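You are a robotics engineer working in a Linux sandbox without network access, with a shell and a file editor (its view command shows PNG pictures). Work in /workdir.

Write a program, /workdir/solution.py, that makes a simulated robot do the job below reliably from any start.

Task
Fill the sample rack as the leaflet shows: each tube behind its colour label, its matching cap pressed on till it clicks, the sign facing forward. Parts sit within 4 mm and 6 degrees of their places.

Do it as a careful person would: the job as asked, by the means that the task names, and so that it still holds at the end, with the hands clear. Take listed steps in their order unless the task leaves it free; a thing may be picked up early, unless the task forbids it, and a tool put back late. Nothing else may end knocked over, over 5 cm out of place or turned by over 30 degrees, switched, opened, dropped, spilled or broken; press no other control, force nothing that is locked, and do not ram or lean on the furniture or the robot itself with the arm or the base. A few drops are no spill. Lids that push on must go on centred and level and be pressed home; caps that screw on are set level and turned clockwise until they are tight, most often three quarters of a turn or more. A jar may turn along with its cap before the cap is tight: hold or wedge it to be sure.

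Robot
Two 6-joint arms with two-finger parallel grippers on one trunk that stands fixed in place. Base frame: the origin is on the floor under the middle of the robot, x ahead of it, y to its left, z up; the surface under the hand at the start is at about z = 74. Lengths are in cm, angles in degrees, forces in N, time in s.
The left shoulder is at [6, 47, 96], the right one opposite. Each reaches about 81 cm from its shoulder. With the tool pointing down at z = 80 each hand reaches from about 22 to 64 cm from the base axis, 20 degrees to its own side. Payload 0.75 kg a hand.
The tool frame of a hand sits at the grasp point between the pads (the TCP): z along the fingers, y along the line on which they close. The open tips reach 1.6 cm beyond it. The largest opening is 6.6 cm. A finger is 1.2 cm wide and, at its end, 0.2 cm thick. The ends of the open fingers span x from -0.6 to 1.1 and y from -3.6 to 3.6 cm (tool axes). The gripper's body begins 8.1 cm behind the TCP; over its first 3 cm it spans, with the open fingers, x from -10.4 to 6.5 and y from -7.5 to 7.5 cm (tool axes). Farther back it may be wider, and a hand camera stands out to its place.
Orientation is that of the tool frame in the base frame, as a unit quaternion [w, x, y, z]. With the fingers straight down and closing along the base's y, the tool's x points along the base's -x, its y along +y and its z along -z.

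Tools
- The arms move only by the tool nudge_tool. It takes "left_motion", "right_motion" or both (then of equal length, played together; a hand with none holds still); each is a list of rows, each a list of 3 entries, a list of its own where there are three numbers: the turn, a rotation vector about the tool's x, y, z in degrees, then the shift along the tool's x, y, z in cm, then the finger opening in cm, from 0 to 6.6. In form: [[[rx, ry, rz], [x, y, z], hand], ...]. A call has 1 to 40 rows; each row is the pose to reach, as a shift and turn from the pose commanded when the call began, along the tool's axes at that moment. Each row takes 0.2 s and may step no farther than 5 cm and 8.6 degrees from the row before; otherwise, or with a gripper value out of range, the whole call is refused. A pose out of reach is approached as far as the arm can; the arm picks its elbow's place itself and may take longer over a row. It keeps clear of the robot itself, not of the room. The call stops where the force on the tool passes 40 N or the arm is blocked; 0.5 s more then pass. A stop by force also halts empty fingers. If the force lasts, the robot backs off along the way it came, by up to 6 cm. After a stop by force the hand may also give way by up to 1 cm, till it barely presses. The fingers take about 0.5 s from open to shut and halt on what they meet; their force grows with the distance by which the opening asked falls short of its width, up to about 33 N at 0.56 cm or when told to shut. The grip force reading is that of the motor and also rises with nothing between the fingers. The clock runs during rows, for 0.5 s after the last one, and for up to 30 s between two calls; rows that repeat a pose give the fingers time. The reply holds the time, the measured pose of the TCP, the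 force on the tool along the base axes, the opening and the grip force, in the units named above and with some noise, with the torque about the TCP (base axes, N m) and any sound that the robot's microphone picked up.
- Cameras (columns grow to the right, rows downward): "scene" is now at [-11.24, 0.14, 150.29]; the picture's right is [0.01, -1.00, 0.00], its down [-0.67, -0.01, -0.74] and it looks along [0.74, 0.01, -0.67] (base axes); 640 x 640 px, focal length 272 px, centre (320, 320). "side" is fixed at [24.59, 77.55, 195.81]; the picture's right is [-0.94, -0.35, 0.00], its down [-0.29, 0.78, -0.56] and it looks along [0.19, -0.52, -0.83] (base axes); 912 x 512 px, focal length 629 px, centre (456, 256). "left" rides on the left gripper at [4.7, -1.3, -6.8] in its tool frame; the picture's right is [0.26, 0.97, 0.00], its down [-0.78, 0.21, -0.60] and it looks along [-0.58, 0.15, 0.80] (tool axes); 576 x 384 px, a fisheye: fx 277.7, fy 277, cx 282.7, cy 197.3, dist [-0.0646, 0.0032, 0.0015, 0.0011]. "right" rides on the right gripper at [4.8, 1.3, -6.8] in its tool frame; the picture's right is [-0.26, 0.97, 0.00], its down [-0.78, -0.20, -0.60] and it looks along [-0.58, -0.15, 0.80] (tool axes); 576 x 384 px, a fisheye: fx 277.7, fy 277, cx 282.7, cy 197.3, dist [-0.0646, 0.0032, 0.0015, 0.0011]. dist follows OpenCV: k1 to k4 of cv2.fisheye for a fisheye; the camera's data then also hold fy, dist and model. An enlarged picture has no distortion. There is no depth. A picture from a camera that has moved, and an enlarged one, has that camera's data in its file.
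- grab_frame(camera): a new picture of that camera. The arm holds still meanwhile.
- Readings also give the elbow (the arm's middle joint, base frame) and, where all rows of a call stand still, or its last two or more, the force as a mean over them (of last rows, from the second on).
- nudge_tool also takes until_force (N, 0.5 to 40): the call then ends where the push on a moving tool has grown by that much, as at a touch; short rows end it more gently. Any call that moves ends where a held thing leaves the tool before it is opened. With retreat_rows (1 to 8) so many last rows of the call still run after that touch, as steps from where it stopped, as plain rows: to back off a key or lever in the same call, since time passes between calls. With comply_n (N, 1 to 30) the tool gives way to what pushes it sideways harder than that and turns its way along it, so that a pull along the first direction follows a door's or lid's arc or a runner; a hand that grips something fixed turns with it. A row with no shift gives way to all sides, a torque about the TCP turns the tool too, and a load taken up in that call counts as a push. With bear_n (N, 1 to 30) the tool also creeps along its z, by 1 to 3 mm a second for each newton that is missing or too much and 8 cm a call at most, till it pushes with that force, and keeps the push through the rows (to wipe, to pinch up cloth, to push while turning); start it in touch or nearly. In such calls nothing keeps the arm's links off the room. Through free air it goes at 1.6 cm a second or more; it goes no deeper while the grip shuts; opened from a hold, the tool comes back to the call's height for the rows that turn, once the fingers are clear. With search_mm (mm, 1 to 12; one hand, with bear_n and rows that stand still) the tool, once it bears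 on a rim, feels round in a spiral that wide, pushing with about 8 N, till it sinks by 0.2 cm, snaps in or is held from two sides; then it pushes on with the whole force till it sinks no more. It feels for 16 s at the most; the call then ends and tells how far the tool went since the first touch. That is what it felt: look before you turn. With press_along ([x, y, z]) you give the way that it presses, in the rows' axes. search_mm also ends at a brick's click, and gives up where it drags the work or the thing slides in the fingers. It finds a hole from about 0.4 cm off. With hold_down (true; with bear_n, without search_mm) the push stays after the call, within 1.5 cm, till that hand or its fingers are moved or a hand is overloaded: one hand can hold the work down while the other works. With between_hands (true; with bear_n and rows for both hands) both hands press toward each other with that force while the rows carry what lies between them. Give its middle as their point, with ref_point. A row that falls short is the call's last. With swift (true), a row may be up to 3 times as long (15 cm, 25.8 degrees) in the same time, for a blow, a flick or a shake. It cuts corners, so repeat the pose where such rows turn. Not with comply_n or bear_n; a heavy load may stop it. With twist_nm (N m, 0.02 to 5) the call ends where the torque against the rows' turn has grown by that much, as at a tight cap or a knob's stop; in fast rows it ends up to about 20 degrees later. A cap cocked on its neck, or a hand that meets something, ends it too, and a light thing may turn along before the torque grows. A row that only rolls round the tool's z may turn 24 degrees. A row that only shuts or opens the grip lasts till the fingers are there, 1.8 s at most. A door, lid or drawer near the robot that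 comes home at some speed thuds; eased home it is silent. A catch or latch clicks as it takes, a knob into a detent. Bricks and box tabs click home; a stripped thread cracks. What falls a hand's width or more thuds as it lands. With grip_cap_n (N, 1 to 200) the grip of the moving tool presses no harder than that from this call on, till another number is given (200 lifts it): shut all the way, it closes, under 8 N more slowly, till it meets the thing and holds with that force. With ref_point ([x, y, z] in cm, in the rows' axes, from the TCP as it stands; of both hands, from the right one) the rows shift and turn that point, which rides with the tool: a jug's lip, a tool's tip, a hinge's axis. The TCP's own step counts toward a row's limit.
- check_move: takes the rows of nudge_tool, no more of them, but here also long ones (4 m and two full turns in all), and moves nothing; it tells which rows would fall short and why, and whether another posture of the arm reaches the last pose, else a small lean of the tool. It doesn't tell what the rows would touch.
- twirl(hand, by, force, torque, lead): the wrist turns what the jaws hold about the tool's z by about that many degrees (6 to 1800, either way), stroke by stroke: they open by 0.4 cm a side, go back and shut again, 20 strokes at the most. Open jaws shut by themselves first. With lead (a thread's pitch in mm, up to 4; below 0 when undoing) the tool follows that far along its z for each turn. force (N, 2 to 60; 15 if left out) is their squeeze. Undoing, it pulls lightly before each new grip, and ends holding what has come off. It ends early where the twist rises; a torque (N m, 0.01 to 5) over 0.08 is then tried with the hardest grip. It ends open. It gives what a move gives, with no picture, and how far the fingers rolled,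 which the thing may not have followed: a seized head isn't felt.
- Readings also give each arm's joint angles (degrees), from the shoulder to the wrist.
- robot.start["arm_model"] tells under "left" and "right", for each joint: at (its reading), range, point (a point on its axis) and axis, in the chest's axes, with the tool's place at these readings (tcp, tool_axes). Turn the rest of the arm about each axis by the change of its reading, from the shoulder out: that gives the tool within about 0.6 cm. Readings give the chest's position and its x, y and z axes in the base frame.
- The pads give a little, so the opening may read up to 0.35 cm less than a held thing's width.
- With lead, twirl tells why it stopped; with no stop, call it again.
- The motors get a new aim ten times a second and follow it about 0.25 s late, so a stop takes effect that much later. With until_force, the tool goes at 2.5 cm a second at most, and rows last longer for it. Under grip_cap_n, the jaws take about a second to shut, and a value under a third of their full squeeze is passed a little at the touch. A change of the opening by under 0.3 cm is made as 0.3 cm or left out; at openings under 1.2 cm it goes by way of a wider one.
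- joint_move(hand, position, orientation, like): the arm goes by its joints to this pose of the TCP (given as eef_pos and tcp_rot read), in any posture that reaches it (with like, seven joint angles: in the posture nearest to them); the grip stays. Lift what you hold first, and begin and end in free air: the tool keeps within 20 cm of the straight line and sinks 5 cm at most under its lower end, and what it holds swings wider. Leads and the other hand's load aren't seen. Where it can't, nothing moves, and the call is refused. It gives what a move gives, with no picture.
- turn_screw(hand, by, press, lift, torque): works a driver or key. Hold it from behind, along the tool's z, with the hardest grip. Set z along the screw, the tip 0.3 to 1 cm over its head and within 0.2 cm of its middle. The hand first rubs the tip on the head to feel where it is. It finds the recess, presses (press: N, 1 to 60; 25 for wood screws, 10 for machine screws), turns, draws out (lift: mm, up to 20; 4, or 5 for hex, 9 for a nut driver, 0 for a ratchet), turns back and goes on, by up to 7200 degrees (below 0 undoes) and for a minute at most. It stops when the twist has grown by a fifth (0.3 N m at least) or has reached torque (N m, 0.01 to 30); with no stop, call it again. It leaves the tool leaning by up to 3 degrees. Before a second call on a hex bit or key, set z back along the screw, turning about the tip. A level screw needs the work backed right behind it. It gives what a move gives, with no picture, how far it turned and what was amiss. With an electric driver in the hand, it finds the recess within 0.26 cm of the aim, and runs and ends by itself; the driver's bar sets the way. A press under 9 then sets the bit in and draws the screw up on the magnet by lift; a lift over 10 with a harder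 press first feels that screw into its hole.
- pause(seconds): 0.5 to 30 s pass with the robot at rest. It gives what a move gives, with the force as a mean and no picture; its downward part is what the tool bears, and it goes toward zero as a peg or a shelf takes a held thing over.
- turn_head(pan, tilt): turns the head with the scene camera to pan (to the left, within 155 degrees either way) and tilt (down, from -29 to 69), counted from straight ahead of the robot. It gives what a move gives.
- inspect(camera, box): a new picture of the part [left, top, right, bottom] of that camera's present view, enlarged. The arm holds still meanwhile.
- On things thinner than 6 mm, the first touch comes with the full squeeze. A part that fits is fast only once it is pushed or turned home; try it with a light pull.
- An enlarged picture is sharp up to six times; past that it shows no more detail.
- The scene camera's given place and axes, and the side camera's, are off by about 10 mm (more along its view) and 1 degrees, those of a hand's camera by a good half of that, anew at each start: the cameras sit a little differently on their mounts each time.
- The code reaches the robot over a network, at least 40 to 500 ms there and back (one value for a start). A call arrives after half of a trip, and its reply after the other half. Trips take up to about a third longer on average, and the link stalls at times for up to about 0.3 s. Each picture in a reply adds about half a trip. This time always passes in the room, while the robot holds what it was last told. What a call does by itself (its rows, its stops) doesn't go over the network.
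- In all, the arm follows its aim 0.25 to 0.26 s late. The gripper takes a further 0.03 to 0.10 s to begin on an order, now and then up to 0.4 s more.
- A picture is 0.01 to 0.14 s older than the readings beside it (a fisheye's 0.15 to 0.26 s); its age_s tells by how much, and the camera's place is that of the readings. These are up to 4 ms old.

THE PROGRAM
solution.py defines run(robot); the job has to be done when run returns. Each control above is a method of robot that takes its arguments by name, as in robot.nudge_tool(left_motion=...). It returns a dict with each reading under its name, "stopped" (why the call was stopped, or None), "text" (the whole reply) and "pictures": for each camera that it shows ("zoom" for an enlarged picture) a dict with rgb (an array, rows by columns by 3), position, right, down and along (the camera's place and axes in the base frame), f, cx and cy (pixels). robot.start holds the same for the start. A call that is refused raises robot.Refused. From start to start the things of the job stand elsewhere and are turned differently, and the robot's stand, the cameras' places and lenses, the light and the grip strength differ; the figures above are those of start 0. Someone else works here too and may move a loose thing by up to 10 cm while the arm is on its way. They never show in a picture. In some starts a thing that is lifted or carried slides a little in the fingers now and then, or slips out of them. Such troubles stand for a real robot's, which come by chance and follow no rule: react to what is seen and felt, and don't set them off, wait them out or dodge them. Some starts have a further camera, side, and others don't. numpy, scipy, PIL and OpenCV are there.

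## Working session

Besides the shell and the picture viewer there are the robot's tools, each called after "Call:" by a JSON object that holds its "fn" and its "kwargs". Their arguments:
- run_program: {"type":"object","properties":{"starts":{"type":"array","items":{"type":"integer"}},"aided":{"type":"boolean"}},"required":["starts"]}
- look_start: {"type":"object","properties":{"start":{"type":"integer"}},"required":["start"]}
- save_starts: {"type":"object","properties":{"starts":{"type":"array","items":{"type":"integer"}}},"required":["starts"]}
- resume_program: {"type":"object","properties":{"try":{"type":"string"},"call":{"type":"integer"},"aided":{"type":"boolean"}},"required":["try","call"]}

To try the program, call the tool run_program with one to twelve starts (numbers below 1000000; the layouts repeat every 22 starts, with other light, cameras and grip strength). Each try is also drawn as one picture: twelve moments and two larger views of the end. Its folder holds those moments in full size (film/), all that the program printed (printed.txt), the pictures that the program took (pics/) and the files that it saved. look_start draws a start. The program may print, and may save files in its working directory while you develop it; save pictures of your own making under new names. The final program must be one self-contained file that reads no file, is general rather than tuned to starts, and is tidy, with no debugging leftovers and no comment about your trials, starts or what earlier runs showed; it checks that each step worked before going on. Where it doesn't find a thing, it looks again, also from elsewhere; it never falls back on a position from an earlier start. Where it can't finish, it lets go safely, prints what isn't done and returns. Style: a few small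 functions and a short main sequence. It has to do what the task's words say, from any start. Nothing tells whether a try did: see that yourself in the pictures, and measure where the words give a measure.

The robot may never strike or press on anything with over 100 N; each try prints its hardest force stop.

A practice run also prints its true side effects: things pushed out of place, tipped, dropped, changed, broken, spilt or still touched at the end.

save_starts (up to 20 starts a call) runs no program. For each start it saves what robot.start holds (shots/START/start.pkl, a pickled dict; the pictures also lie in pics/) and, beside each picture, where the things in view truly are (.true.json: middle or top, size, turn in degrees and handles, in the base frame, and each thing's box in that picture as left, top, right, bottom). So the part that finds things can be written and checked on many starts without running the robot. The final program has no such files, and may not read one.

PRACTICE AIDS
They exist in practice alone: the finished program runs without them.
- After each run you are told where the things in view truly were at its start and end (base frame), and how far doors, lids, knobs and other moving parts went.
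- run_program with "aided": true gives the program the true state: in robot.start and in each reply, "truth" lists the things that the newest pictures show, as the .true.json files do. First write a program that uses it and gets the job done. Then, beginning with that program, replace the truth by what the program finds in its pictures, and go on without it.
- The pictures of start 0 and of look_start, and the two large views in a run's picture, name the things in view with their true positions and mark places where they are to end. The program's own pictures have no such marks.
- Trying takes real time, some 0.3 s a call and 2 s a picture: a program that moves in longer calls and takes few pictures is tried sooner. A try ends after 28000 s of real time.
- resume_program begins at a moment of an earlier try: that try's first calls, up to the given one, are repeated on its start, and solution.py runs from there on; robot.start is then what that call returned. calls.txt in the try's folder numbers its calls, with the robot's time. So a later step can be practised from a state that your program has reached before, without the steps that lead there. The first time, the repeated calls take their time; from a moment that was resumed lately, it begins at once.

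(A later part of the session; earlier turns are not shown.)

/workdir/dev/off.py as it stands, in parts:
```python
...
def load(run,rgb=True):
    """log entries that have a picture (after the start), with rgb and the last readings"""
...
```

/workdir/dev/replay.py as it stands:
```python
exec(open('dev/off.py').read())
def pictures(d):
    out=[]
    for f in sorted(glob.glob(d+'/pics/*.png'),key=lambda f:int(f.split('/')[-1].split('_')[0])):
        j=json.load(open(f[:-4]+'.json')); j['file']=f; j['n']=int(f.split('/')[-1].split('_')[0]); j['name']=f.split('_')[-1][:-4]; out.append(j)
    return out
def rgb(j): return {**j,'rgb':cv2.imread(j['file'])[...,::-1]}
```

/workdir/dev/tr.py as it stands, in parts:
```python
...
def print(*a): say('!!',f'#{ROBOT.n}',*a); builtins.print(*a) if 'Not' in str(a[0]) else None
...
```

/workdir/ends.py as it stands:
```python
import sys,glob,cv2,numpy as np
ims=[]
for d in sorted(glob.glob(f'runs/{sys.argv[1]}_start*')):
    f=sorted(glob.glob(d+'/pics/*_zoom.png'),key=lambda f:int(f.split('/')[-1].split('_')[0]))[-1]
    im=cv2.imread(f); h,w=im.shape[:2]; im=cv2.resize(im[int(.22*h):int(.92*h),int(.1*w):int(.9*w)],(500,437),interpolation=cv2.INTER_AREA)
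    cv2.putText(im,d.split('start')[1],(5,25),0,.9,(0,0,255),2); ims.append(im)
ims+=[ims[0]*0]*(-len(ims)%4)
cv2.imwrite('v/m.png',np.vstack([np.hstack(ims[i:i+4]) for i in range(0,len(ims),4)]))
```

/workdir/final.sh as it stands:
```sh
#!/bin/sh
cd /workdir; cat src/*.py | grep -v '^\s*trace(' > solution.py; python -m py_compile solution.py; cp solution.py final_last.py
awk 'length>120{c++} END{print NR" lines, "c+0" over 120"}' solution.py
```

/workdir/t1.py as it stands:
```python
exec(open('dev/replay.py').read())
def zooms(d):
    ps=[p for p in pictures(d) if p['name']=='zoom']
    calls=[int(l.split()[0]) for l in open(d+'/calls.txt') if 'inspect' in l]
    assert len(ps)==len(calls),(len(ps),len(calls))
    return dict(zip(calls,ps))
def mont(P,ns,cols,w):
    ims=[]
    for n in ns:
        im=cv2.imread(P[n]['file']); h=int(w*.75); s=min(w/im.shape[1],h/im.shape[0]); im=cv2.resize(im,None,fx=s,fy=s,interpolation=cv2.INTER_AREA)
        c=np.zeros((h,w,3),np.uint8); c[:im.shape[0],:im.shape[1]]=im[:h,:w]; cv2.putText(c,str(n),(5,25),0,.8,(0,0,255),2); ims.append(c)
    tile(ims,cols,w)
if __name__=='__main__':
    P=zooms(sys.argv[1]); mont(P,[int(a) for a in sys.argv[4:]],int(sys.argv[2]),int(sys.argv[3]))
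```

```bash
cd /workdir && awk -F'[# ]' '{n=($1=="!!")?$3:$2} n>=776 && n<=845' runs/062_start106/out.txt | cut -c1-130; python - <<'E'
import pickle,numpy as np
log=pickle.load(open('/workdir/runs/062_start106/log.pkl','rb'))
for e in log:
    if (786<=e['n']<=797 or 808<=e['n']<=816 or 826<=e['n']<=838) and 'left_eef_pos' in e: print(e['n'],e['call'],e['left_eef_pos'],e['left_gripper_width'],e['left_ft_force'],e['left_joint angles'],e['stopped'])
E
python t1.py runs/062_start106 4 480 778 786 788 799 806 808 826 828 2>&1 | tail -1
```

```text
#780 == add_part red cap play [0.25 -0.10 -0.13 0.04] [0.18 -0.06 -0.05 -0.05]
#784 survey 3 rack [36.39 -1.95] -90.5 true [36.39 -1.95] -90
#786 locate red cap [21.86 32.33] moved [-0.24 0.53] sup 1.00 
#788 locate red cap [21.84 32.23] moved [-0.02 -0.10] sup 1.00 
!! #795 the red cap is not in the fingers
#800 == add_part red cap play [0.32 -0.38 -0.09 0.33] [0.18 -0.06 -0.05 -0.05]
#804 survey 3 rack [36.39 -1.95] -90.5 true [36.39 -1.95] -90
#806 rack [36.42 -2.41 73.99] yaw -90.8 lean 0.1 sup 0.48
#806 locate red cap [22.17 32.35] moved [0.07 0.55] sup 1.00 
#808 rack [36.36 -2.35 74.00] yaw -90.7 lean 0.1 sup 0.68
#808 locate red cap [22.12 32.34] moved [-0.05 -0.00] sup 1.00 
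!! #815 the red cap is not in the fingers
#820 == add_part red cap play [0.30 -0.12 -0.01 0.28] [0.18 -0.06 -0.05 -0.05]
#824 survey 3 rack [36.39 -1.94] -90.5 true [36.39 -1.94] -90
#826 locate red cap [22.14 32.12] moved [0.04 -0.38] sup 1.00 
#828 locate red cap [22.08 32.26] moved [-0.06 0.14] sup 1.00 
#831 hold l red cap tilt 14 w 3.06 fit [-0.26 0.06 0.11] sup 1.00 gain -0.0 
#834 hold l red cap tilt 14 w 3.06 fit [-0.08 0.14 -0.01] sup 0.96 gain 0.1 
#834 rack [36.24 -1.92 74.08] yaw -90.5 lean 0.2 sup 0.76
#836 hold l red cap tilt 14 w 3.06 fit [-0.28 0.13 0.02] sup 0.93 gain -0.0 
#836 rack [36.24 -1.92 74.01] yaw -90.6 lean 0.2 sup 0.78
#839 hover [-0.07 -0.53 2.08] lean 20  [-5.9, 12.7, -1.0]  
#840 in [0.18 -0.11 0.09] lean 1  [-4.5, 12.7, 7.4]  
#841 press [0.16 -0.15 0.07] lean 0  [-4.1, 12.3, 13.4]  
#842 press [0.06 -0.07 -0.02] lean 0  [-0.4, 3.3, 17.7]  heard: snap
787 nudge_tool [22.01, 31.99, 82.97] 5.36 [-1.0, -3.0, 6.8] [61.1, 0.6, 0.0, 143.8, -27.1, 47.7, 131.2] None
789 nudge_tool [22.08, 31.72, 82.94] 5.36 [1.6, -1.6, 6.0] [61.2, 0.9, 0.0, 143.4, -27.0, 47.5, 131.2] None
790 nudge_tool [22.08, 31.55, 82.93] 5.36 [0.7, -2.3, 7.2] [61.1, 1.0, 0.0, 143.1, -26.7, 47.5, 130.7] None
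791 nudge_tool [22.12, 31.74, 82.98] 5.36 [1.0, -1.8, 6.1] [61.1, 0.8, 0.0, 143.4, -27.2, 47.6, 131.0] None
792 nudge_tool [21.97, 31.8, 82.98] 5.36 [2.5, -1.2, 6.6] [61.2, 0.6, 0.0, 143.7, -27.0, 47.5, 131.1] None
793 nudge_tool [22.07, 31.59, 83.14] 5.36 [1.3, -2.7, 5.9] [61.1, 0.6, 0.0, 143.0, -26.5, 48.1, 130.6] None
794 nudge_tool [21.89, 31.62, 83.14] 5.36 [1.1, -1.1, 6.2] [61.7, 0.5, 0.0, 143.4, -26.9, 48.1, 131.3] None
795 nudge_tool [21.88, 31.7, 83.06] 0.0 [0.6, -0.9, 5.7] [61.7, 0.7, 0.0, 143.4, -26.9, 48.0, 131.3] None
796 nudge_tool [22.09, 31.52, 89.74] 0.0 [1.2, -0.3, -9.4] [61.2, -10.2, 0.0, 137.7, -21.8, 63.5, 122.4] None
797 nudge_tool [22.42, 30.89, 99.85] 0.0 [1.5, -0.8, -7.4] [60.9, -18.6, 0.0, 123.8, -19.1, 84.2, 113.7] None
809 nudge_tool [22.51, 32.04, 81.86] 5.38 [2.2, -0.1, 7.3] [40.2, -4.0, 0.0, 148.9, 4.0, 31.7, -34.3] None
810 nudge_tool [22.52, 32.17, 81.84] 5.38 [2.5, -0.2, 6.5] [39.9, -4.0, 0.0, 149.0, 4.2, 31.8, -34.7] None
811 nudge_tool [22.48, 32.07, 81.89] 5.38 [2.5, -0.7, 7.7] [40.1, -4.1, 0.0, 149.0, 4.3, 31.7, -34.9] None
812 nudge_tool [22.52, 32.22, 81.89] 5.38 [1.7, -1.6, 5.8] [39.9, -4.3, 0.0, 149.3, 4.1, 31.6, -34.9] None
813 nudge_tool [22.61, 32.22, 82.06] 5.38 [2.2, -1.4, 7.7] [39.7, -4.6, 0.0, 149.0, 4.0, 32.2, -35.0] None
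814 nudge_tool [22.57, 32.07, 82.08] 5.38 [1.3, 0.3, 7.3] [40.2, -4.4, 0.0, 148.6, 3.8, 32.6, -34.2] None
815 nudge_tool [22.53, 32.06, 81.98] 0.0 [2.2, 0.0, 5.7] [40.3, -4.2, 0.0, 148.8, 3.8, 32.3, -34.1] None
816 nudge_tool [22.31, 32.21, 87.53] 0.0 [0.6, -1.9, -9.2] [40.1, -14.9, 0.0, 144.3, 3.0, 48.4, -33.4] None
827 nudge_tool [22.4, 31.96, 79.68] 5.44 [3.9, -1.3, 4.7] [31.1, 6.5, 0.0, 143.9, 20.8, 38.3, -137.4] None
829 nudge_tool [22.28, 32.21, 76.03] 5.44 [3.3, -2.4, 5.6] [30.9, 14.8, 0.0, 144.8, 25.9, 29.8, -143.6] None
830 nudge_tool [22.29, 32.24, 75.98] 3.06 [4.3, -2.5, 8.0] [30.8, 14.9, 0.0, 144.9, 26.1, 29.6, -143.4] None
832 nudge_tool [22.62, 32.12, 93.26] 3.06 [0.8, -0.6, -9.0] [30.5, -15.8, 0.0, 133.3, 13.5, 69.8, -125.1] None
833 nudge_tool [31.77, 2.9, 92.81] 3.06 [-6.7, 13.6, -1.9] [63.8, 27.7, 0.0, 76.9, -11.3, 67.9, 56.2] None
835 nudge_tool [32.09, 3.17, 92.2] 3.06 [1.2, -3.0, 4.8] [63.3, 28.0, 0.0, 77.5, -11.4, 67.2, 55.9] None
837 nudge_tool [31.41, 1.89, 88.78] 3.06 [-6.4, 19.3, -1.5] [68.5, 44.3, 0.0, 57.6, -21.0, 88.4, 57.8] None
838 nudge_tool [31.36, 1.91, 87.3] 3.06 [1.4, -3.3, 5.1] [68.6, 45.2, 0.0, 58.9, -21.1, 86.6, 58.1] None
KeyError: 778
```

```bash
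cd /workdir && ./final.sh && rm -rf src_064 && cp -r src src_064 && cp solution.py final_064.py && diff final_058.py solution.py; grep -nE 'trace\(|open\(|pickle|truth|start [0-9]' solution.py | cut -c1-120; python -m pyflakes solution.py 2>&1 | head
```

```text
1545 lines, 0 over 120
381,382c381,384
< HUES = [(120, 25, 0.3), (-24, 14, 0.33), (19, 8, 0.6), (-86, 18, 0.28),
<         (0, 1, 1), (0, 6.5, 0.5), (-134, 14, 0.42), (50, 10, 0.6)]
---
> # For each colour: its hue, how far that varies, its full saturation, and how far glare shifts the hue.
> HUES = [(120, 25, 0.3, 0), (-24, 14, 0.33, -25), (19, 8, 0.6, 28), (-86, 18, 0.28, 10),
>         (0, 1, 1, 0), (0, 6.5, 0.5, 0), (-134, 14, 0.42, -25), (50, 10, 0.6, 0)]
> CLIPPED = 248
390c392
< def picture_layers(rgb):
---
> def picture_layers(rgb, glare):
393,395c395,397
<     layers = [ramp(abs(wrap(hue - middle)), 1.4 * width, width) * ramp(saturation, 0, full)
<               for middle, width, full in HUES]
<     layers[ORANGE] *= ramp(hue - 8 * value, 20, 16)
---
>     layers = [ramp(abs(wrap(hue - middle - glare * drift / 2)) - glare * abs(drift) / 2, 1.4 * width, width)
>               * ramp(saturation, 0, full * (1 - 0.7 * glare)) for middle, width, full, drift in HUES]
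>     layers[ORANGE] *= ramp(hue - 8 * value - 30 * glare, 20, 16)
429,430c431,432
<         self.rgb = rgb / self.white
<         self.layers = picture_layers(self.rgb)
---
>         self.dazzled, self.rgb = self.white.max() > CLIPPED, np.minimum(rgb / self.white, 255 / self.white.max())
>         self.layers = picture_layers(self.rgb, self.dazzled * ramp(rgb.max(2), 215, CLIPPED))
432a435
>         """Where the table is overexposed, its tint is taken from the cooler half of the pixels that are not."""
435c438,443
<         return np.median(ranked[int(0.5 * len(ranked)):int(0.85 * len(ranked))], 0)
---
>         white = np.median(ranked[int(0.5 * len(ranked)):int(0.85 * len(ranked))], 0)
>         if white.max() < CLIPPED:
>             return white
>         sound = rgb[(rgb.max(2) < 240) & (rgb.min(2) > 25)]
>         cool = sound[np.argsort(sound[:, 0] / sound[:, 2])[:len(sound) // 2]]
>         return 280 * np.median(cool / cool.mean(1, keepdims=True), 0)
712c720,721
<     inside = ((shown[:10] - sample(view.layers[BARE] * (1 - colour), pixels[:10])) * seen[:10]).mean(0)
---
>     bare = 0 if view.dazzled else sample(view.layers[BARE] * (1 - colour), pixels[:10])
>     inside = ((shown[:10] - bare) * seen[:10]).mean(0)
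864,865c873,877
<         missing = [part.name for part in self.tubes + self.caps if part.pose is None]
<         raise Mishap("could not find the " + ("rack" if not rack else "sign" if not sign else ", ".join(missing)))
---
>         missing = [part for part in self.tubes + self.caps if part.pose is None]
>         for part in missing:
>             part.doubts = []
>         names = "rack" if not rack else "sign" if not sign else ", ".join(part.name for part in missing)
>         raise Mishap(f"could not find the {names}")
466:    def trace(self, outline, pose, border):
487:        edges, pixels, normals = self.trace(outline, pose, grain * (reach + 2))
522:    edges, _, normals = view.trace(outline, guess, -20)
988:    if not bench.rack.doubts and len(view.trace(bench.rack_edges, bench.rack.pose, 18)[0]) > 40:
python3.13: No module named pyflakes
```

Call:
{"fn": "run_program", "kwargs": {"starts": [175,176,177,178,179,180,181,182,183,184,185,186]}}

```text
start 175: the program ran to its end; ended at 1363 s after 750 calls; force stops 0; side effects: none; picture: runs/064_start175/film.png
truly, at the start (base frame, cm): sample rack middle [57.6, 9.7, 79.9], turned -85.0 degrees; black button tube middle [53.2, 51.2, 78.8], turned -83.0 degrees; red button tube middle [61.3, -15.3, 78.8], turned -61.0 degrees; blue button tube middle [51.2, 37.8, 78.8], turned -59.0 degrees; yellow button tube middle [64.1, -27.5, 78.8], turned -77.0 degrees; green button tube middle [53.5, 43.2, 78.8], turned -92.0 degrees; pink button tube middle [64.0, -21.5, 78.8], turned -115.0 degrees; orange button tube middle [42.2, 24.0, 78.8], turned 123.0 degrees; purple button tube middle [40.4, -4.1, 78.8], turned -93.0 degrees; header sign middle [62.8, 39.8, 79.2], turned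 -112.0 degrees; black tube cap middle [33.0, -10.2, 75.0], turned 134.0 degrees; red tube cap middle [36.0, 36.0, 75.0], turned 61.0 degrees; blue tube cap middle [48.7, -34.6, 75.0], turned 170.0 degrees; yellow tube cap middle [51.8, 31.7, 75.0], turned -17.0 degrees; green tube cap middle [44.0, -14.9, 75.0], turned 53.0 degrees; pink tube cap middle [42.6, 35.4, 75.0], turned -47.0 degrees
truly, at the end (base frame, cm): sample rack middle [36.4, -0.4, 79.9], turned -89.0 degrees; black button tube middle [31.8, 10.9, 79.8], turned -95.0 degrees; red button tube middle [31.8, 4.4, 79.8], turned -79.0 degrees; blue button tube middle [32.0, -2.1, 79.8], turned -54.0 degrees; yellow button tube middle [32.0, -8.5, 79.8], turned -63.0 degrees; green button tube middle [38.3, 7.8, 83.0], turned -42.0 degrees; pink button tube middle [38.2, 1.2, 83.0], turned -158.0 degrees; orange button tube middle [38.3, -5.2, 83.0], turned 113.0 degrees; purple button tube middle [38.6, -11.8, 83.0], turned -116.0 degrees; header sign middle [42.8, -0.3, 88.7], turned -89.0 degrees; black tube cap middle [31.8, 10.9, 84.4], turned -156.0 degrees; red tube cap middle [31.8, 4.4, 84.4], turned 79.0 degrees; blue tube cap middle [32.0, -2.1, 84.4], turned 162.0 degrees; yellow tube cap middle [32.0, -8.5, 84.4], turned -88.0 degrees; green tube cap middle [38.3, 7.8, 87.6], turned 35.0 degrees; pink tube cap middle [38.2, 1.2, 87.6], turned -119.0 degrees
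The rack is filled.

start 176: the program ran to its end; ended at 1259 s after 866 calls; force stops 0; side effects: none; picture: runs/064_start176/film.png
truly, at the start (base frame, cm): sample rack middle [62.8, 12.1, 79.9], turned -89.0 degrees; black button tube middle [54.6, 50.3, 78.8], turned -45.0 degrees; red button tube middle [58.9, -15.2, 78.8], turned -67.0 degrees; blue button tube middle [43.3, 25.5, 78.8], turned -112.0 degrees; yellow button tube middle [61.2, -24.4, 78.8], turned -121.0 degrees; green button tube middle [61.0, 32.2, 78.8], turned -62.0 degrees; pink button tube middle [50.3, -30.8, 78.8], turned -87.0 degrees; orange button tube middle [50.6, 18.1, 78.8], turned -106.0 degrees; purple button tube middle [51.7, -20.2, 78.8], turned -67.0 degrees; header sign middle [69.6, 41.2, 79.2], turned -59.0 degrees; black tube cap middle [33.7, -10.8, 75.0], turned 140.0 degrees; red tube cap middle [53.0, 39.3, 75.0], turned -5.0 degrees; blue tube cap middle [54.1, -36.6, 75.0], turned -163.0 degrees; yellow tube cap middle [49.8, 28.9, 75.0], turned -116.0 degrees; green tube cap middle [44.4, -10.3, 75.0], turned -124.0 degrees; pink tube cap middle [37.5, 32.1, 75.0], turned -45.0 degrees
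truly, at the end (base frame, cm): sample rack middle [37.3, -0.3, 79.9], turned -93.0 degrees; black button tube middle [33.3, 11.3, 79.8], turned -83.0 degrees; red button tube middle [33.0, 4.7, 79.8], turned -59.0 degrees; blue button tube middle [32.7, -1.6, 79.8], turned -82.0 degrees; yellow button tube middle [32.3, -8.2, 79.8], turned -111.0 degrees; green button tube middle [39.7, 7.7, 83.0], turned -57.0 degrees; pink button tube middle [39.3, 1.3, 83.0], turned -68.0 degrees; orange button tube middle [38.9, -5.3, 83.0], turned -119.0 degrees; purple button tube middle [38.6, -11.8, 83.0], turned -81.0 degrees; header sign middle [43.5, -0.6, 88.7], turned -93.0 degrees; black tube cap middle [33.3, 11.3, 84.4], turned -161.0 degrees; red tube cap middle [33.0, 4.7, 84.4], turned -15.0 degrees; blue tube cap middle [32.7, -1.6, 84.4], turned -141.0 degrees; yellow tube cap middle [32.3, -8.2, 84.4], turned -166.0 degrees; green tube cap middle [39.7, 7.7, 87.6], turned -124.0 degrees; pink tube cap middle [39.3, 1.3, 87.6], turned -55.0 degrees
the yellow cap has been moved
the red cap has been moved
The rack is filled.

start 177: the program ran to its end; ended at 1183 s after 818 calls; force stops 0; side effects: none; picture: runs/064_start177/film.png
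truly, at the start (base frame, cm): sample rack middle [62.4, 6.0, 79.9], turned 6.0 degrees; black button tube middle [58.9, 35.0, 78.8], turned -91.0 degrees; red button tube middle [53.6, -18.2, 78.8], turned 65.0 degrees; blue button tube middle [51.4, 26.6, 78.8], turned -124.0 degrees; yellow button tube middle [63.4, -24.9, 78.8], turned -62.0 degrees; green button tube middle [61.0, 28.4, 78.8], turned -84.0 degrees; pink button tube middle [59.6, -39.1, 78.8], turned -111.0 degrees; orange button tube middle [52.9, 20.9, 78.8], turned -63.0 degrees; purple button tube middle [52.2, -31.5, 78.8], turned -112.0 degrees; header sign middle [68.6, 32.2, 79.2], turned -79.0 degrees; black tube cap middle [35.9, -23.9, 75.0], turned 125.0 degrees; red tube cap middle [51.3, 33.6, 75.0], turned -43.0 degrees; blue tube cap middle [37.6, -40.9, 75.0], turned 122.0 degrees; yellow tube cap middle [34.5, 12.2, 75.0], turned -77.0 degrees; green tube cap middle [32.8, -10.3, 75.0], turned 106.0 degrees; pink tube cap middle [43.6, 23.8, 75.0], turned -61.0 degrees
truly, at the end (base frame, cm): sample rack middle [35.0, -2.4, 79.9], turned -90.0 degrees; black button tube middle [30.5, 8.9, 79.8], turned -87.0 degrees; red button tube middle [30.4, 2.3, 79.8], turned 34.0 degrees; blue button tube middle [30.5, -4.0, 79.8], turned -117.0 degrees; yellow button tube middle [30.5, -10.6, 79.8], turned -54.0 degrees; green button tube middle [36.8, 5.8, 83.0], turned -65.0 degrees; pink button tube middle [36.8, -0.8, 83.0], turned -91.0 degrees; orange button tube middle [36.9, -7.3, 83.0], turned -65.0 degrees; purple button tube middle [36.9, -13.7, 83.0], turned -114.0 degrees; header sign middle [41.3, -2.3, 88.7], turned -90.0 degrees; black tube cap middle [30.5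, 8.9, 84.4], turned 75.0 degrees; red tube cap middle [30.4, 2.3, 84.4], turned -22.0 degrees; blue tube cap middle [30.5, -4.0, 84.4], turned -148.0 degrees; yellow tube cap middle [30.5, -10.6, 84.4], turned -67.0 degrees; green tube cap middle [36.8, 5.8, 87.6], turned 98.0 degrees; pink tube cap middle [36.8, -0.8, 87.6], turned -61.0 degrees
the rack is not where it was
The rack is filled.

start 178: the program ran to its end; ended at 1532 s after 830 calls; force stops 0; side effects: none; picture: runs/064_start178/film.png
truly, at the start (base frame, cm): sample rack middle [58.0, 10.0, 79.9], turned -95.0 degrees; black button tube middle [52.2, 49.6, 78.8], turned -55.0 degrees; red button tube middle [41.4, -2.2, 78.8], turned -120.0 degrees; blue button tube middle [52.1, 38.1, 78.8], turned -64.0 degrees; yellow button tube middle [63.0, -13.3, 78.8], turned -127.0 degrees; green button tube middle [51.8, 44.1, 78.8], turned -81.0 degrees; pink button tube middle [58.8, -35.9, 78.8], turned -54.0 degrees; orange button tube middle [51.9, 32.5, 78.8], turned -82.0 degrees; purple button tube middle [54.5, -9.3, 78.8], turned -103.0 degrees; header sign middle [63.1, 41.5, 79.2], turned -60.0 degrees; black tube cap middle [52.7, -16.6, 75.0], turned 122.0 degrees; red tube cap middle [39.1, 44.8, 75.0], turned -167.0 degrees; blue tube cap middle [40.0, -34.3, 75.0], turned -139.0 degrees; yellow tube cap middle [35.2, 21.1, 75.0], turned -66.0 degrees; green tube cap middle [45.4, -9.7, 75.0], turned 57.0 degrees; pink tube cap middle [44.6, 25.0, 75.0], turned -43.0 degrees
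truly, at the end (base frame, cm): sample rack middle [34.6, -1.3, 79.9], turned -91.0 degrees; black button tube middle [30.3, 10.2, 79.8], turned -56.0 degrees; red button tube middle [30.2, 3.6, 79.8], turned -125.0 degrees; blue button tube middle [30.1, -2.7, 79.8], turned -58.0 degrees; yellow button tube middle [29.9, -9.3, 79.8], turned -137.0 degrees; green button tube middle [36.7, 6.8, 83.0], turned -157.0 degrees; pink button tube middle [36.6, 0.4, 83.0], turned -36.0 degrees; orange button tube middle [36.4, -6.2, 83.0], turned -140.0 degrees; purple button tube middle [36.4, -12.7, 83.0], turned -34.0 degrees; header sign middle [40.9, -1.3, 88.7], turned -91.0 degrees; black tube cap middle [30.3, 10.2, 84.4], turned 111.0 degrees; red tube cap middle [30.2, 3.6, 84.4], turned -177.0 degrees; blue tube cap middle [30.1, -2.7, 84.4], turned 168.0 degrees; yellow tube cap middle [29.9, -9.3, 84.4], turned -48.0 degrees; green tube cap middle [36.7, 6.8, 87.6], turned -57.0 degrees; pink tube cap middle [36.6, 0.4, 87.6], turned -44.0 degrees
the green cap has been moved
the black cap does not go home
The rack is filled.

start 179: the program ran to its end; ended at 1072 s after 747 calls; force stops 0; side effects: none; picture: runs/064_start179/film.png
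truly, at the start (base frame, cm): sample rack middle [61.9, -9.2, 79.9], turned -99.0 degrees; black button tube middle [56.8, 30.3, 78.8], turned 147.0 degrees; red button tube middle [46.6, -24.4, 78.8], turned -110.0 degrees; blue button tube middle [61.3, 20.0, 78.8], turned -88.0 degrees; yellow button tube middle [54.5, -31.4, 78.8], turned -88.0 degrees; green button tube middle [53.4, 23.6, 78.8], turned -55.0 degrees; pink button tube middle [52.6, -47.3, 78.8], turned -88.0 degrees; orange button tube middle [62.1, 11.6, 78.8], turned -85.0 degrees; purple button tube middle [63.6, -39.0, 78.8], turned -94.0 degrees; header sign middle [72.8, 18.2, 79.2], turned -76.0 degrees; black tube cap middle [51.6, -40.4, 75.0], turned 111.0 degrees; red tube cap middle [35.4, 12.9, 75.0], turned 21.0 degrees; blue tube cap middle [37.3, -45.8, 75.0], turned -147.0 degrees; yellow tube cap middle [39.2, -0.6, 75.0], turned -73.0 degrees; green tube cap middle [43.9, -32.0, 75.0], turned 60.0 degrees; pink tube cap middle [44.4, 20.5, 75.0], turned -41.0 degrees
truly, at the end (base frame, cm): sample rack middle [35.7, -1.5, 79.9], turned -87.0 degrees; black button tube middle [30.6, 9.6, 79.8], turned 169.0 degrees; red button tube middle [30.9, 3.1, 79.8], turned -119.0 degrees; blue button tube middle [31.3, -3.4, 79.8], turned -54.0 degrees; yellow button tube middle [31.6, -9.9, 79.8], turned -73.0 degrees; green button tube middle [37.2, 6.8, 83.0], turned -63.0 degrees; pink button tube middle [37.4, 0.2, 83.0], turned -77.0 degrees; orange button tube middle [37.8, -6.3, 83.0], turned -43.0 degrees; purple button tube middle [38.3, -12.8, 83.0], turned -75.0 degrees; header sign middle [42.0, -1.2, 88.7], turned -87.0 degrees; black tube cap middle [30.6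, 9.6, 84.4], turned 117.0 degrees; red tube cap middle [30.9, 3.1, 84.4], turned 73.0 degrees; blue tube cap middle [31.3, -3.4, 84.4], turned -136.0 degrees; yellow tube cap middle [31.6, -9.9, 84.4], turned -65.0 degrees; green tube cap middle [37.2, 6.8, 87.6], turned 37.0 degrees; pink tube cap middle [37.4, 0.2, 87.6], turned -2.0 degrees
The rack is filled.

start 180: the program ran to its end; ended at 1439 s after 926 calls; force stops 0; side effects: none; picture: runs/064_start180/film.png
truly, at the start (base frame, cm): sample rack middle [62.2, 14.3, 79.9], turned 2.0 degrees; black button tube middle [60.5, 42.1, 78.8], turned -57.0 degrees; red button tube middle [63.4, -14.9, 78.8], turned -90.0 degrees; blue button tube middle [43.3, 23.7, 78.8], turned -71.0 degrees; yellow button tube middle [59.3, -28.9, 78.8], turned 52.0 degrees; green button tube middle [59.8, 36.7, 78.8], turned -110.0 degrees; pink button tube middle [58.5, -17.9, 78.8], turned -97.0 degrees; orange button tube middle [41.2, 17.0, 78.8], turned -67.0 degrees; purple button tube middle [42.4, -4.9, 78.8], turned -125.0 degrees; header sign middle [73.4, 34.5, 79.2], turned -122.0 degrees; black tube cap middle [58.0, -12.5, 75.0], turned 75.0 degrees; red tube cap middle [39.2, 30.1, 75.0], turned -3.0 degrees; blue tube cap middle [34.8, -20.2, 75.0], turned 54.0 degrees; yellow tube cap middle [48.9, 26.1, 75.0], turned -120.0 degrees; green tube cap middle [32.1, -0.9, 75.0], turned 60.0 degrees; pink tube cap middle [50.7, 34.7, 75.0], turned -88.0 degrees
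truly, at the end (base frame, cm): sample rack middle [36.2, -1.3, 79.9], turned -90.0 degrees; black button tube middle [31.7, 10.0, 79.8], turned -56.0 degrees; red button tube middle [31.7, 3.5, 79.8], turned -101.0 degrees; blue button tube middle [31.8, -3.0, 79.8], turned -35.0 degrees; yellow button tube middle [31.7, -9.5, 79.8], turned 63.0 degrees; green button tube middle [38.1, 6.8, 83.0], turned -156.0 degrees; pink button tube middle [38.0, 0.3, 83.0], turned -124.0 degrees; orange button tube middle [38.1, -6.2, 83.0], turned -124.0 degrees; purple button tube middle [38.3, -12.7, 83.0], turned -146.0 degrees; header sign middle [42.6, -1.3, 88.7], turned -90.0 degrees; black tube cap middle [31.7, 10.0, 84.4], turned 94.0 degrees; red tube cap middle [31.7, 3.5, 84.4], turned 26.0 degrees; blue tube cap middle [31.8, -3.0, 84.4], turned -26.0 degrees; yellow tube cap middle [31.7, -9.5, 84.4], turned -99.0 degrees; green tube cap middle [38.1, 6.8, 87.6], turned -82.0 degrees; pink tube cap middle [38.0, 0.3, 87.6], turned -89.0 degrees
The rack is filled.

start 181: the program ran to its end; ended at 1247 s after 811 calls; force stops 0; side effects: none; picture: runs/064_start181/film.png
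truly, at the start (base frame, cm): sample rack middle [61.9, -10.8, 79.9], turned -101.0 degrees; black button tube middle [58.2, 34.7, 78.8], turned -61.0 degrees; red button tube middle [64.0, -34.2, 78.8], turned -90.0 degrees; blue button tube middle [52.4, 18.9, 78.8], turned -94.0 degrees; yellow button tube middle [62.4, -44.9, 78.8], turned -54.0 degrees; green button tube middle [57.3, 27.6, 78.8], turned -112.0 degrees; pink button tube middle [61.6, -54.8, 78.8], turned -108.0 degrees; orange button tube middle [46.4, 5.8, 78.8], turned -98.0 degrees; purple button tube middle [54.1, -37.0, 78.8], turned -56.0 degrees; header sign middle [64.0, 15.3, 79.2], turned -51.0 degrees; black tube cap middle [48.4, -37.1, 75.0], turned 105.0 degrees; red tube cap middle [37.5, 23.5, 75.0], turned -23.0 degrees; blue tube cap middle [36.1, -48.4, 75.0], turned 153.0 degrees; yellow tube cap middle [32.6, 1.2, 75.0], turned -59.0 degrees; green tube cap middle [47.2, -25.5, 75.0], turned 71.0 degrees; pink tube cap middle [47.4, 20.4, 75.0], turned -97.0 degrees
truly, at the end (base frame, cm): sample rack middle [35.3, -1.1, 79.9], turned -90.0 degrees; black button tube middle [30.9, 10.2, 79.8], turned -57.0 degrees; red button tube middle [30.8, 3.7, 79.8], turned -74.0 degrees; blue button tube middle [30.8, -2.7, 79.8], turned -79.0 degrees; yellow button tube middle [30.8, -9.3, 79.8], turned -28.0 degrees; green button tube middle [37.1, 7.1, 83.0], turned -64.0 degrees; pink button tube middle [37.1, 0.4, 83.0], turned -65.0 degrees; orange button tube middle [37.1, -6.0, 83.0], turned -129.0 degrees; purple button tube middle [37.3, -12.6, 83.0], turned -46.0 degrees; header sign middle [41.6, -1.1, 88.7], turned -90.0 degrees; black tube cap middle [30.9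, 10.2, 84.4], turned -179.0 degrees; red tube cap middle [30.8, 3.7, 84.4], turned -23.0 degrees; blue tube cap middle [30.8, -2.7, 84.4], turned -98.0 degrees; yellow tube cap middle [30.8, -9.3, 84.4], turned 23.0 degrees; green tube cap middle [37.1, 7.1, 87.6], turned 129.0 degrees; pink tube cap middle [37.1, 0.4, 87.6], turned -118.0 degrees
Matrix is not positive definite
Matrix is not positive definite
The rack is filled.

start 182: the program ran to its end; ended at 1263 s after 799 calls; force stops 0; side effects: none; picture: runs/064_start182/film.png
truly, at the start (base frame, cm): sample rack middle [61.2, -11.1, 79.9], turned -74.0 degrees; black button tube middle [61.7, 27.5, 78.8], turned -119.0 degrees; red button tube middle [45.9, -20.8, 78.8], turned -110.0 degrees; blue button tube middle [61.5, 19.6, 78.8], turned -45.0 degrees; yellow button tube middle [63.1, -35.3, 78.8], turned -126.0 degrees; green button tube middle [51.2, 17.2, 78.8], turned -75.0 degrees; pink button tube middle [52.5, -43.1, 78.8], turned -96.0 degrees; orange button tube middle [53.0, 12.2, 78.8], turned -89.0 degrees; purple button tube middle [52.5, -31.1, 78.8], turned -127.0 degrees; header sign middle [69.4, 17.9, 79.2], turned -110.0 degrees; black tube cap middle [37.9, -27.6, 75.0], turned 134.0 degrees; red tube cap middle [38.6, 21.5, 75.0], turned -37.0 degrees; blue tube cap middle [36.6, -38.7, 75.0], turned -137.0 degrees; yellow tube cap middle [36.1, 7.1, 75.0], turned -66.0 degrees; green tube cap middle [45.1, -33.6, 75.0], turned 64.0 degrees; pink tube cap middle [53.1, 24.1, 75.0], turned -65.0 degrees
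truly, at the end (base frame, cm): sample rack middle [34.5, -1.7, 79.9], turned -90.0 degrees; black button tube middle [30.1, 9.6, 79.8], turned -101.0 degrees; red button tube middle [30.0, 3.1, 79.8], turned -109.0 degrees; blue button tube middle [30.0, -3.3, 79.8], turned -27.0 degrees; yellow button tube middle [30.0, -9.9, 79.8], turned -103.0 degrees; green button tube middle [36.4, 6.4, 83.0], turned -50.0 degrees; pink button tube middle [36.4, -0.2, 83.0], turned -66.0 degrees; orange button tube middle [36.3, -6.6, 83.0], turned -34.0 degrees; purple button tube middle [36.4, -13.2, 83.0], turned -124.0 degrees; header sign middle [40.9, -1.7, 88.7], turned -90.0 degrees; black tube cap middle [30.1, 9.6, 84.4], turned 124.0 degrees; red tube cap middle [30.0, 3.1, 84.4], turned 2.0 degrees; blue tube cap middle [30.0, -3.3, 84.4], turned 164.0 degrees; yellow tube cap middle [30.0, -9.9, 84.4], turned -125.0 degrees; green tube cap middle [36.4, 6.4, 87.6], turned 155.0 degrees; pink tube cap middle [36.4, -0.2, 87.6], turned -105.0 degrees
the black cap has been moved
The rack is filled.

start 183: the program ran to its end; ended at 1092 s after 722 calls; force stops 0; side effects: none; picture: runs/064_start183/film.png
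truly, at the start (base frame, cm): sample rack middle [54.4, -0.1, 79.9], turned -96.0 degrees; black button tube middle [62.2, 27.5, 78.8], turned -89.0 degrees; red button tube middle [65.6, -22.7, 78.8], turned -66.0 degrees; blue button tube middle [59.7, 32.5, 78.8], turned -76.0 degrees; yellow button tube middle [52.1, -36.1, 78.8], turned 3.0 degrees; green button tube middle [53.4, 29.8, 78.8], turned -119.0 degrees; pink button tube middle [65.0, -31.8, 78.8], turned 16.0 degrees; orange button tube middle [61.6, 22.1, 78.8], turned -118.0 degrees; purple button tube middle [52.5, -29.0, 78.8], turned -114.0 degrees; header sign middle [77.7, 27.5, 79.2], turned -111.0 degrees; black tube cap middle [36.4, -24.4, 75.0], turned 117.0 degrees; red tube cap middle [38.5, 28.9, 75.0], turned -15.0 degrees; blue tube cap middle [57.8, -33.6, 75.0], turned -7.0 degrees; yellow tube cap middle [41.0, 16.0, 75.0], turned -83.0 degrees; green tube cap middle [50.2, -23.2, 75.0], turned 107.0 degrees; pink tube cap middle [47.1, 32.7, 75.0], turned -16.0 degrees
truly, at the end (base frame, cm): sample rack middle [35.7, -2.5, 79.9], turned -92.0 degrees; black button tube middle [31.7, 9.0, 79.8], turned -57.0 degrees; red button tube middle [31.4, 2.6, 79.8], turned -59.0 degrees; blue button tube middle [31.0, -3.9, 79.8], turned -81.0 degrees; yellow button tube middle [30.8, -10.5, 79.8], turned 7.0 degrees; green button tube middle [38.0, 5.5, 83.0], turned -103.0 degrees; pink button tube middle [37.6, -1.0, 83.0], turned 11.0 degrees; orange button tube middle [37.3, -7.5, 83.0], turned -156.0 degrees; purple button tube middle [37.3, -14.0, 83.0], turned -131.0 degrees; header sign middle [42.1, -2.6, 88.7], turned -92.0 degrees; black tube cap middle [31.7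, 9.0, 84.4], turned 66.0 degrees; red tube cap middle [31.4, 2.6, 84.4], turned 5.0 degrees; blue tube cap middle [31.0, -3.9, 84.4], turned 32.0 degrees; yellow tube cap middle [30.8, -10.5, 84.4], turned -134.0 degrees; green tube cap middle [38.0, 5.5, 87.6], turned 118.0 degrees; pink tube cap middle [37.6, -1.0, 87.6], turned -28.0 degrees
The rack is filled.

start 184: the program ran to its end; ended at 1406 s after 857 calls; force stops 0; side effects: none; picture: runs/064_start184/film.png
truly, at the start (base frame, cm): sample rack middle [60.0, -10.4, 79.9], turned -102.0 degrees; black button tube middle [59.3, 24.6, 78.8], turned -80.0 degrees; red button tube middle [63.5, -34.0, 78.8], turned -67.0 degrees; blue button tube middle [58.8, 17.3, 78.8], turned -15.0 degrees; yellow button tube middle [52.5, -44.8, 78.8], turned 134.0 degrees; green button tube middle [52.3, 17.5, 78.8], turned -86.0 degrees; pink button tube middle [63.7, -43.0, 78.8], turned -84.0 degrees; orange button tube middle [51.1, 11.4, 78.8], turned -75.0 degrees; purple button tube middle [58.4, -37.2, 78.8], turned -59.0 degrees; header sign middle [66.7, 19.9, 79.2], turned -96.0 degrees; black tube cap middle [52.7, -30.2, 75.0], turned 109.0 degrees; red tube cap middle [51.1, 28.1, 75.0], turned 8.0 degrees; blue tube cap middle [32.3, -39.3, 75.0], turned -170.0 degrees; yellow tube cap middle [44.8, 2.1, 75.0], turned -118.0 degrees; green tube cap middle [41.5, -22.1, 75.0], turned 47.0 degrees; pink tube cap middle [35.4, 11.9, 75.0], turned -33.0 degrees
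truly, at the end (base frame, cm): sample rack middle [36.6, -1.3, 79.9], turned -89.0 degrees; black button tube middle [15.1, -22.7, 75.3], turned 68.0 degrees; red button tube middle [63.5, -34.0, 78.8], turned -67.0 degrees; blue button tube middle [58.8, 17.3, 78.8], turned -15.0 degrees; yellow button tube middle [52.5, -44.8, 78.8], turned 134.0 degrees; green button tube middle [38.4, 6.8, 83.0], turned -59.0 degrees; pink button tube middle [38.4, 0.3, 83.0], turned -47.0 degrees; orange button tube middle [38.4, -6.2, 83.0], turned 75.0 degrees; purple button tube middle [38.6, -12.7, 83.0], turned -35.0 degrees; header sign middle [66.7, 19.9, 79.2], turned -96.0 degrees; black tube cap middle [52.7, -30.2, 75.0], turned 109.0 degrees; red tube cap middle [51.1, 28.1, 75.0], turned 8.0 degrees; blue tube cap middle [32.3, -39.3, 75.0], turned -170.0 degrees; yellow tube cap middle [39.8, 42.1, 75.0], turned -156.0 degrees; green tube cap middle [38.4, 6.8, 87.6], turned 122.0 degrees; pink tube cap middle [38.4, 0.3, 87.6], turned -34.0 degrees
the black tube is not to be seen in its place
could not find the black tube
could not find the black tube
could not find the black tube
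could not find the black tube
could not find the black tube
could not find the black tube
could not find the black tube
Not done: black tube, red tube, blue tube, yellow tube, black cap, red cap, blue cap, yellow cap, sign

start 185: the program ran to its end; ended at 1275 s after 725 calls; force stops 0; side effects: none; picture: runs/064_start185/film.png
truly, at the start (base frame, cm): sample rack middle [55.4, 1.4, 79.9], turned -94.0 degrees; black button tube middle [58.3, 38.0, 78.8], turned -128.0 degrees; red button tube middle [61.9, -26.5, 78.8], turned 12.0 degrees; blue button tube middle [60.1, 21.5, 78.8], turned -57.0 degrees; yellow button tube middle [62.3, -38.5, 78.8], turned -72.0 degrees; green button tube middle [66.1, 37.1, 78.8], turned -120.0 degrees; pink button tube middle [59.0, -32.8, 78.8], turned -110.0 degrees; orange button tube middle [43.0, 7.2, 78.8], turned -100.0 degrees; purple button tube middle [56.8, -19.5, 78.8], turned -76.0 degrees; header sign middle [77.4, 23.0, 79.2], turned -127.0 degrees; black tube cap middle [56.1, -26.2, 75.0], turned 62.0 degrees; red tube cap middle [45.7, 35.5, 75.0], turned -39.0 degrees; blue tube cap middle [37.6, -33.8, 75.0], turned 80.0 degrees; yellow tube cap middle [34.0, 12.6, 75.0], turned -91.0 degrees; green tube cap middle [42.3, -10.0, 75.0], turned 47.0 degrees; pink tube cap middle [40.4, 22.3, 75.0], turned -115.0 degrees
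truly, at the end (base frame, cm): sample rack middle [36.2, -3.8, 79.9], turned -92.0 degrees; black button tube middle [32.1, 7.8, 79.8], turned -125.0 degrees; red button tube middle [31.9, 1.2, 79.8], turned 20.0 degrees; blue button tube middle [31.6, -5.2, 79.8], turned -49.0 degrees; yellow button tube middle [31.3, -11.8, 79.8], turned -57.0 degrees; green button tube middle [38.3, 4.4, 83.0], turned -149.0 degrees; pink button tube middle [38.0, -2.3, 83.0], turned -81.0 degrees; orange button tube middle [37.8, -8.8, 83.0], turned -170.0 degrees; purple button tube middle [37.7, -15.3, 83.0], turned -64.0 degrees; header sign middle [42.5, -4.1, 88.7], turned -92.0 degrees; black tube cap middle [32.1, 7.8, 84.4], turned 71.0 degrees; red tube cap middle [31.9, 1.2, 84.4], turned -59.0 degrees; blue tube cap middle [31.6, -5.2, 84.4], turned 150.0 degrees; yellow tube cap middle [31.3, -11.8, 84.4], turned -91.0 degrees; green tube cap middle [38.3, 4.4, 87.6], turned 91.0 degrees; pink tube cap middle [38.0, -2.3, 87.6], turned -95.0 degrees
The rack is filled.

start 186: the program ran to its end; ended at 1577 s after 819 calls; force stops 0; side effects: none; picture: runs/064_start186/film.png
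truly, at the start (base frame, cm): sample rack middle [60.3, 10.1, 79.9], turned -77.0 degrees; black button tube middle [58.8, 52.9, 78.8], turned -101.0 degrees; red button tube middle [43.4, -4.3, 78.8], turned -77.0 degrees; blue button tube middle [56.5, 36.6, 78.8], turned -87.0 degrees; yellow button tube middle [58.3, -27.0, 78.8], turned -57.0 degrees; green button tube middle [61.8, 45.0, 78.8], turned 106.0 degrees; pink button tube middle [55.0, -33.3, 78.8], turned -94.0 degrees; orange button tube middle [46.7, 21.2, 78.8], turned -87.0 degrees; purple button tube middle [60.8, -15.6, 78.8], turned 77.0 degrees; header sign middle [76.3, 38.8, 79.2], turned -87.0 degrees; black tube cap middle [39.2, -18.0, 75.0], turned 130.0 degrees; red tube cap middle [50.0, 48.8, 75.0], turned 25.0 degrees; blue tube cap middle [38.9, -31.4, 75.0], turned 46.0 degrees; yellow tube cap middle [43.6, 29.6, 75.0], turned -101.0 degrees; green tube cap middle [51.4, -16.8, 75.0], turned 63.0 degrees; pink tube cap middle [44.7, 37.5, 75.0], turned -29.0 degrees
truly, at the end (base frame, cm): sample rack middle [36.2, -1.5, 79.9], turned -88.0 degrees; black button tube middle [31.4, 9.7, 79.8], turned -121.0 degrees; red button tube middle [31.5, 3.2, 79.8], turned -145.0 degrees; blue button tube middle [31.7, -3.2, 79.8], turned -85.0 degrees; yellow button tube middle [31.8, -9.7, 79.8], turned -48.0 degrees; green button tube middle [37.9, 6.7, 83.0], turned 89.0 degrees; pink button tube middle [37.9, 0.2, 83.0], turned -78.0 degrees; orange button tube middle [38.2, -6.3, 83.0], turned -13.0 degrees; purple button tube middle [38.4, -12.7, 83.0], turned 78.0 degrees; header sign middle [42.4, -1.2, 88.7], turned -88.0 degrees; black tube cap middle [31.4, 9.7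, 84.4], turned 51.0 degrees; red tube cap middle [31.5, 3.2, 84.4], turned 15.0 degrees; blue tube cap middle [31.7, -3.2, 84.4], turned -5.0 degrees; yellow tube cap middle [31.9, -9.7, 84.4], turned -79.0 degrees; green tube cap middle [37.9, 6.7, 87.6], turned 23.0 degrees; pink tube cap middle [37.9, 0.2, 87.6], turned -18.0 degrees
the rack is not where it was
The rack is filled.
```

```bash
cd /workdir && ls runs | tail -15 && ls runs/064_start184 && cat runs/064_start184/printed.txt | head -50 && wc -l runs/064_start184/calls.txt && cmp solution.py final_064.py && echo same
```

```text
063_start108
063_start112
063_start119
064_start175
064_start176
064_start177
064_start178
064_start179
064_start180
064_start181
064_start182
064_start183
064_start184
064_start185
064_start186
calls.txt
film
film.png
pics
printed.txt
solution.py
the black tube is not to be seen in its place
could not find the black tube
could not find the black tube
could not find the black tube
could not find the black tube
could not find the black tube
could not find the black tube
could not find the black tube
Not done: black tube, red tube, blue tube, yellow tube, black cap, red cap, blue cap, yellow cap, sign
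857 runs/064_start184/calls.txt
same
```

```bash
cd /workdir && python ends.py 064 && ls v/m.png
```

```text
v/m.png
```

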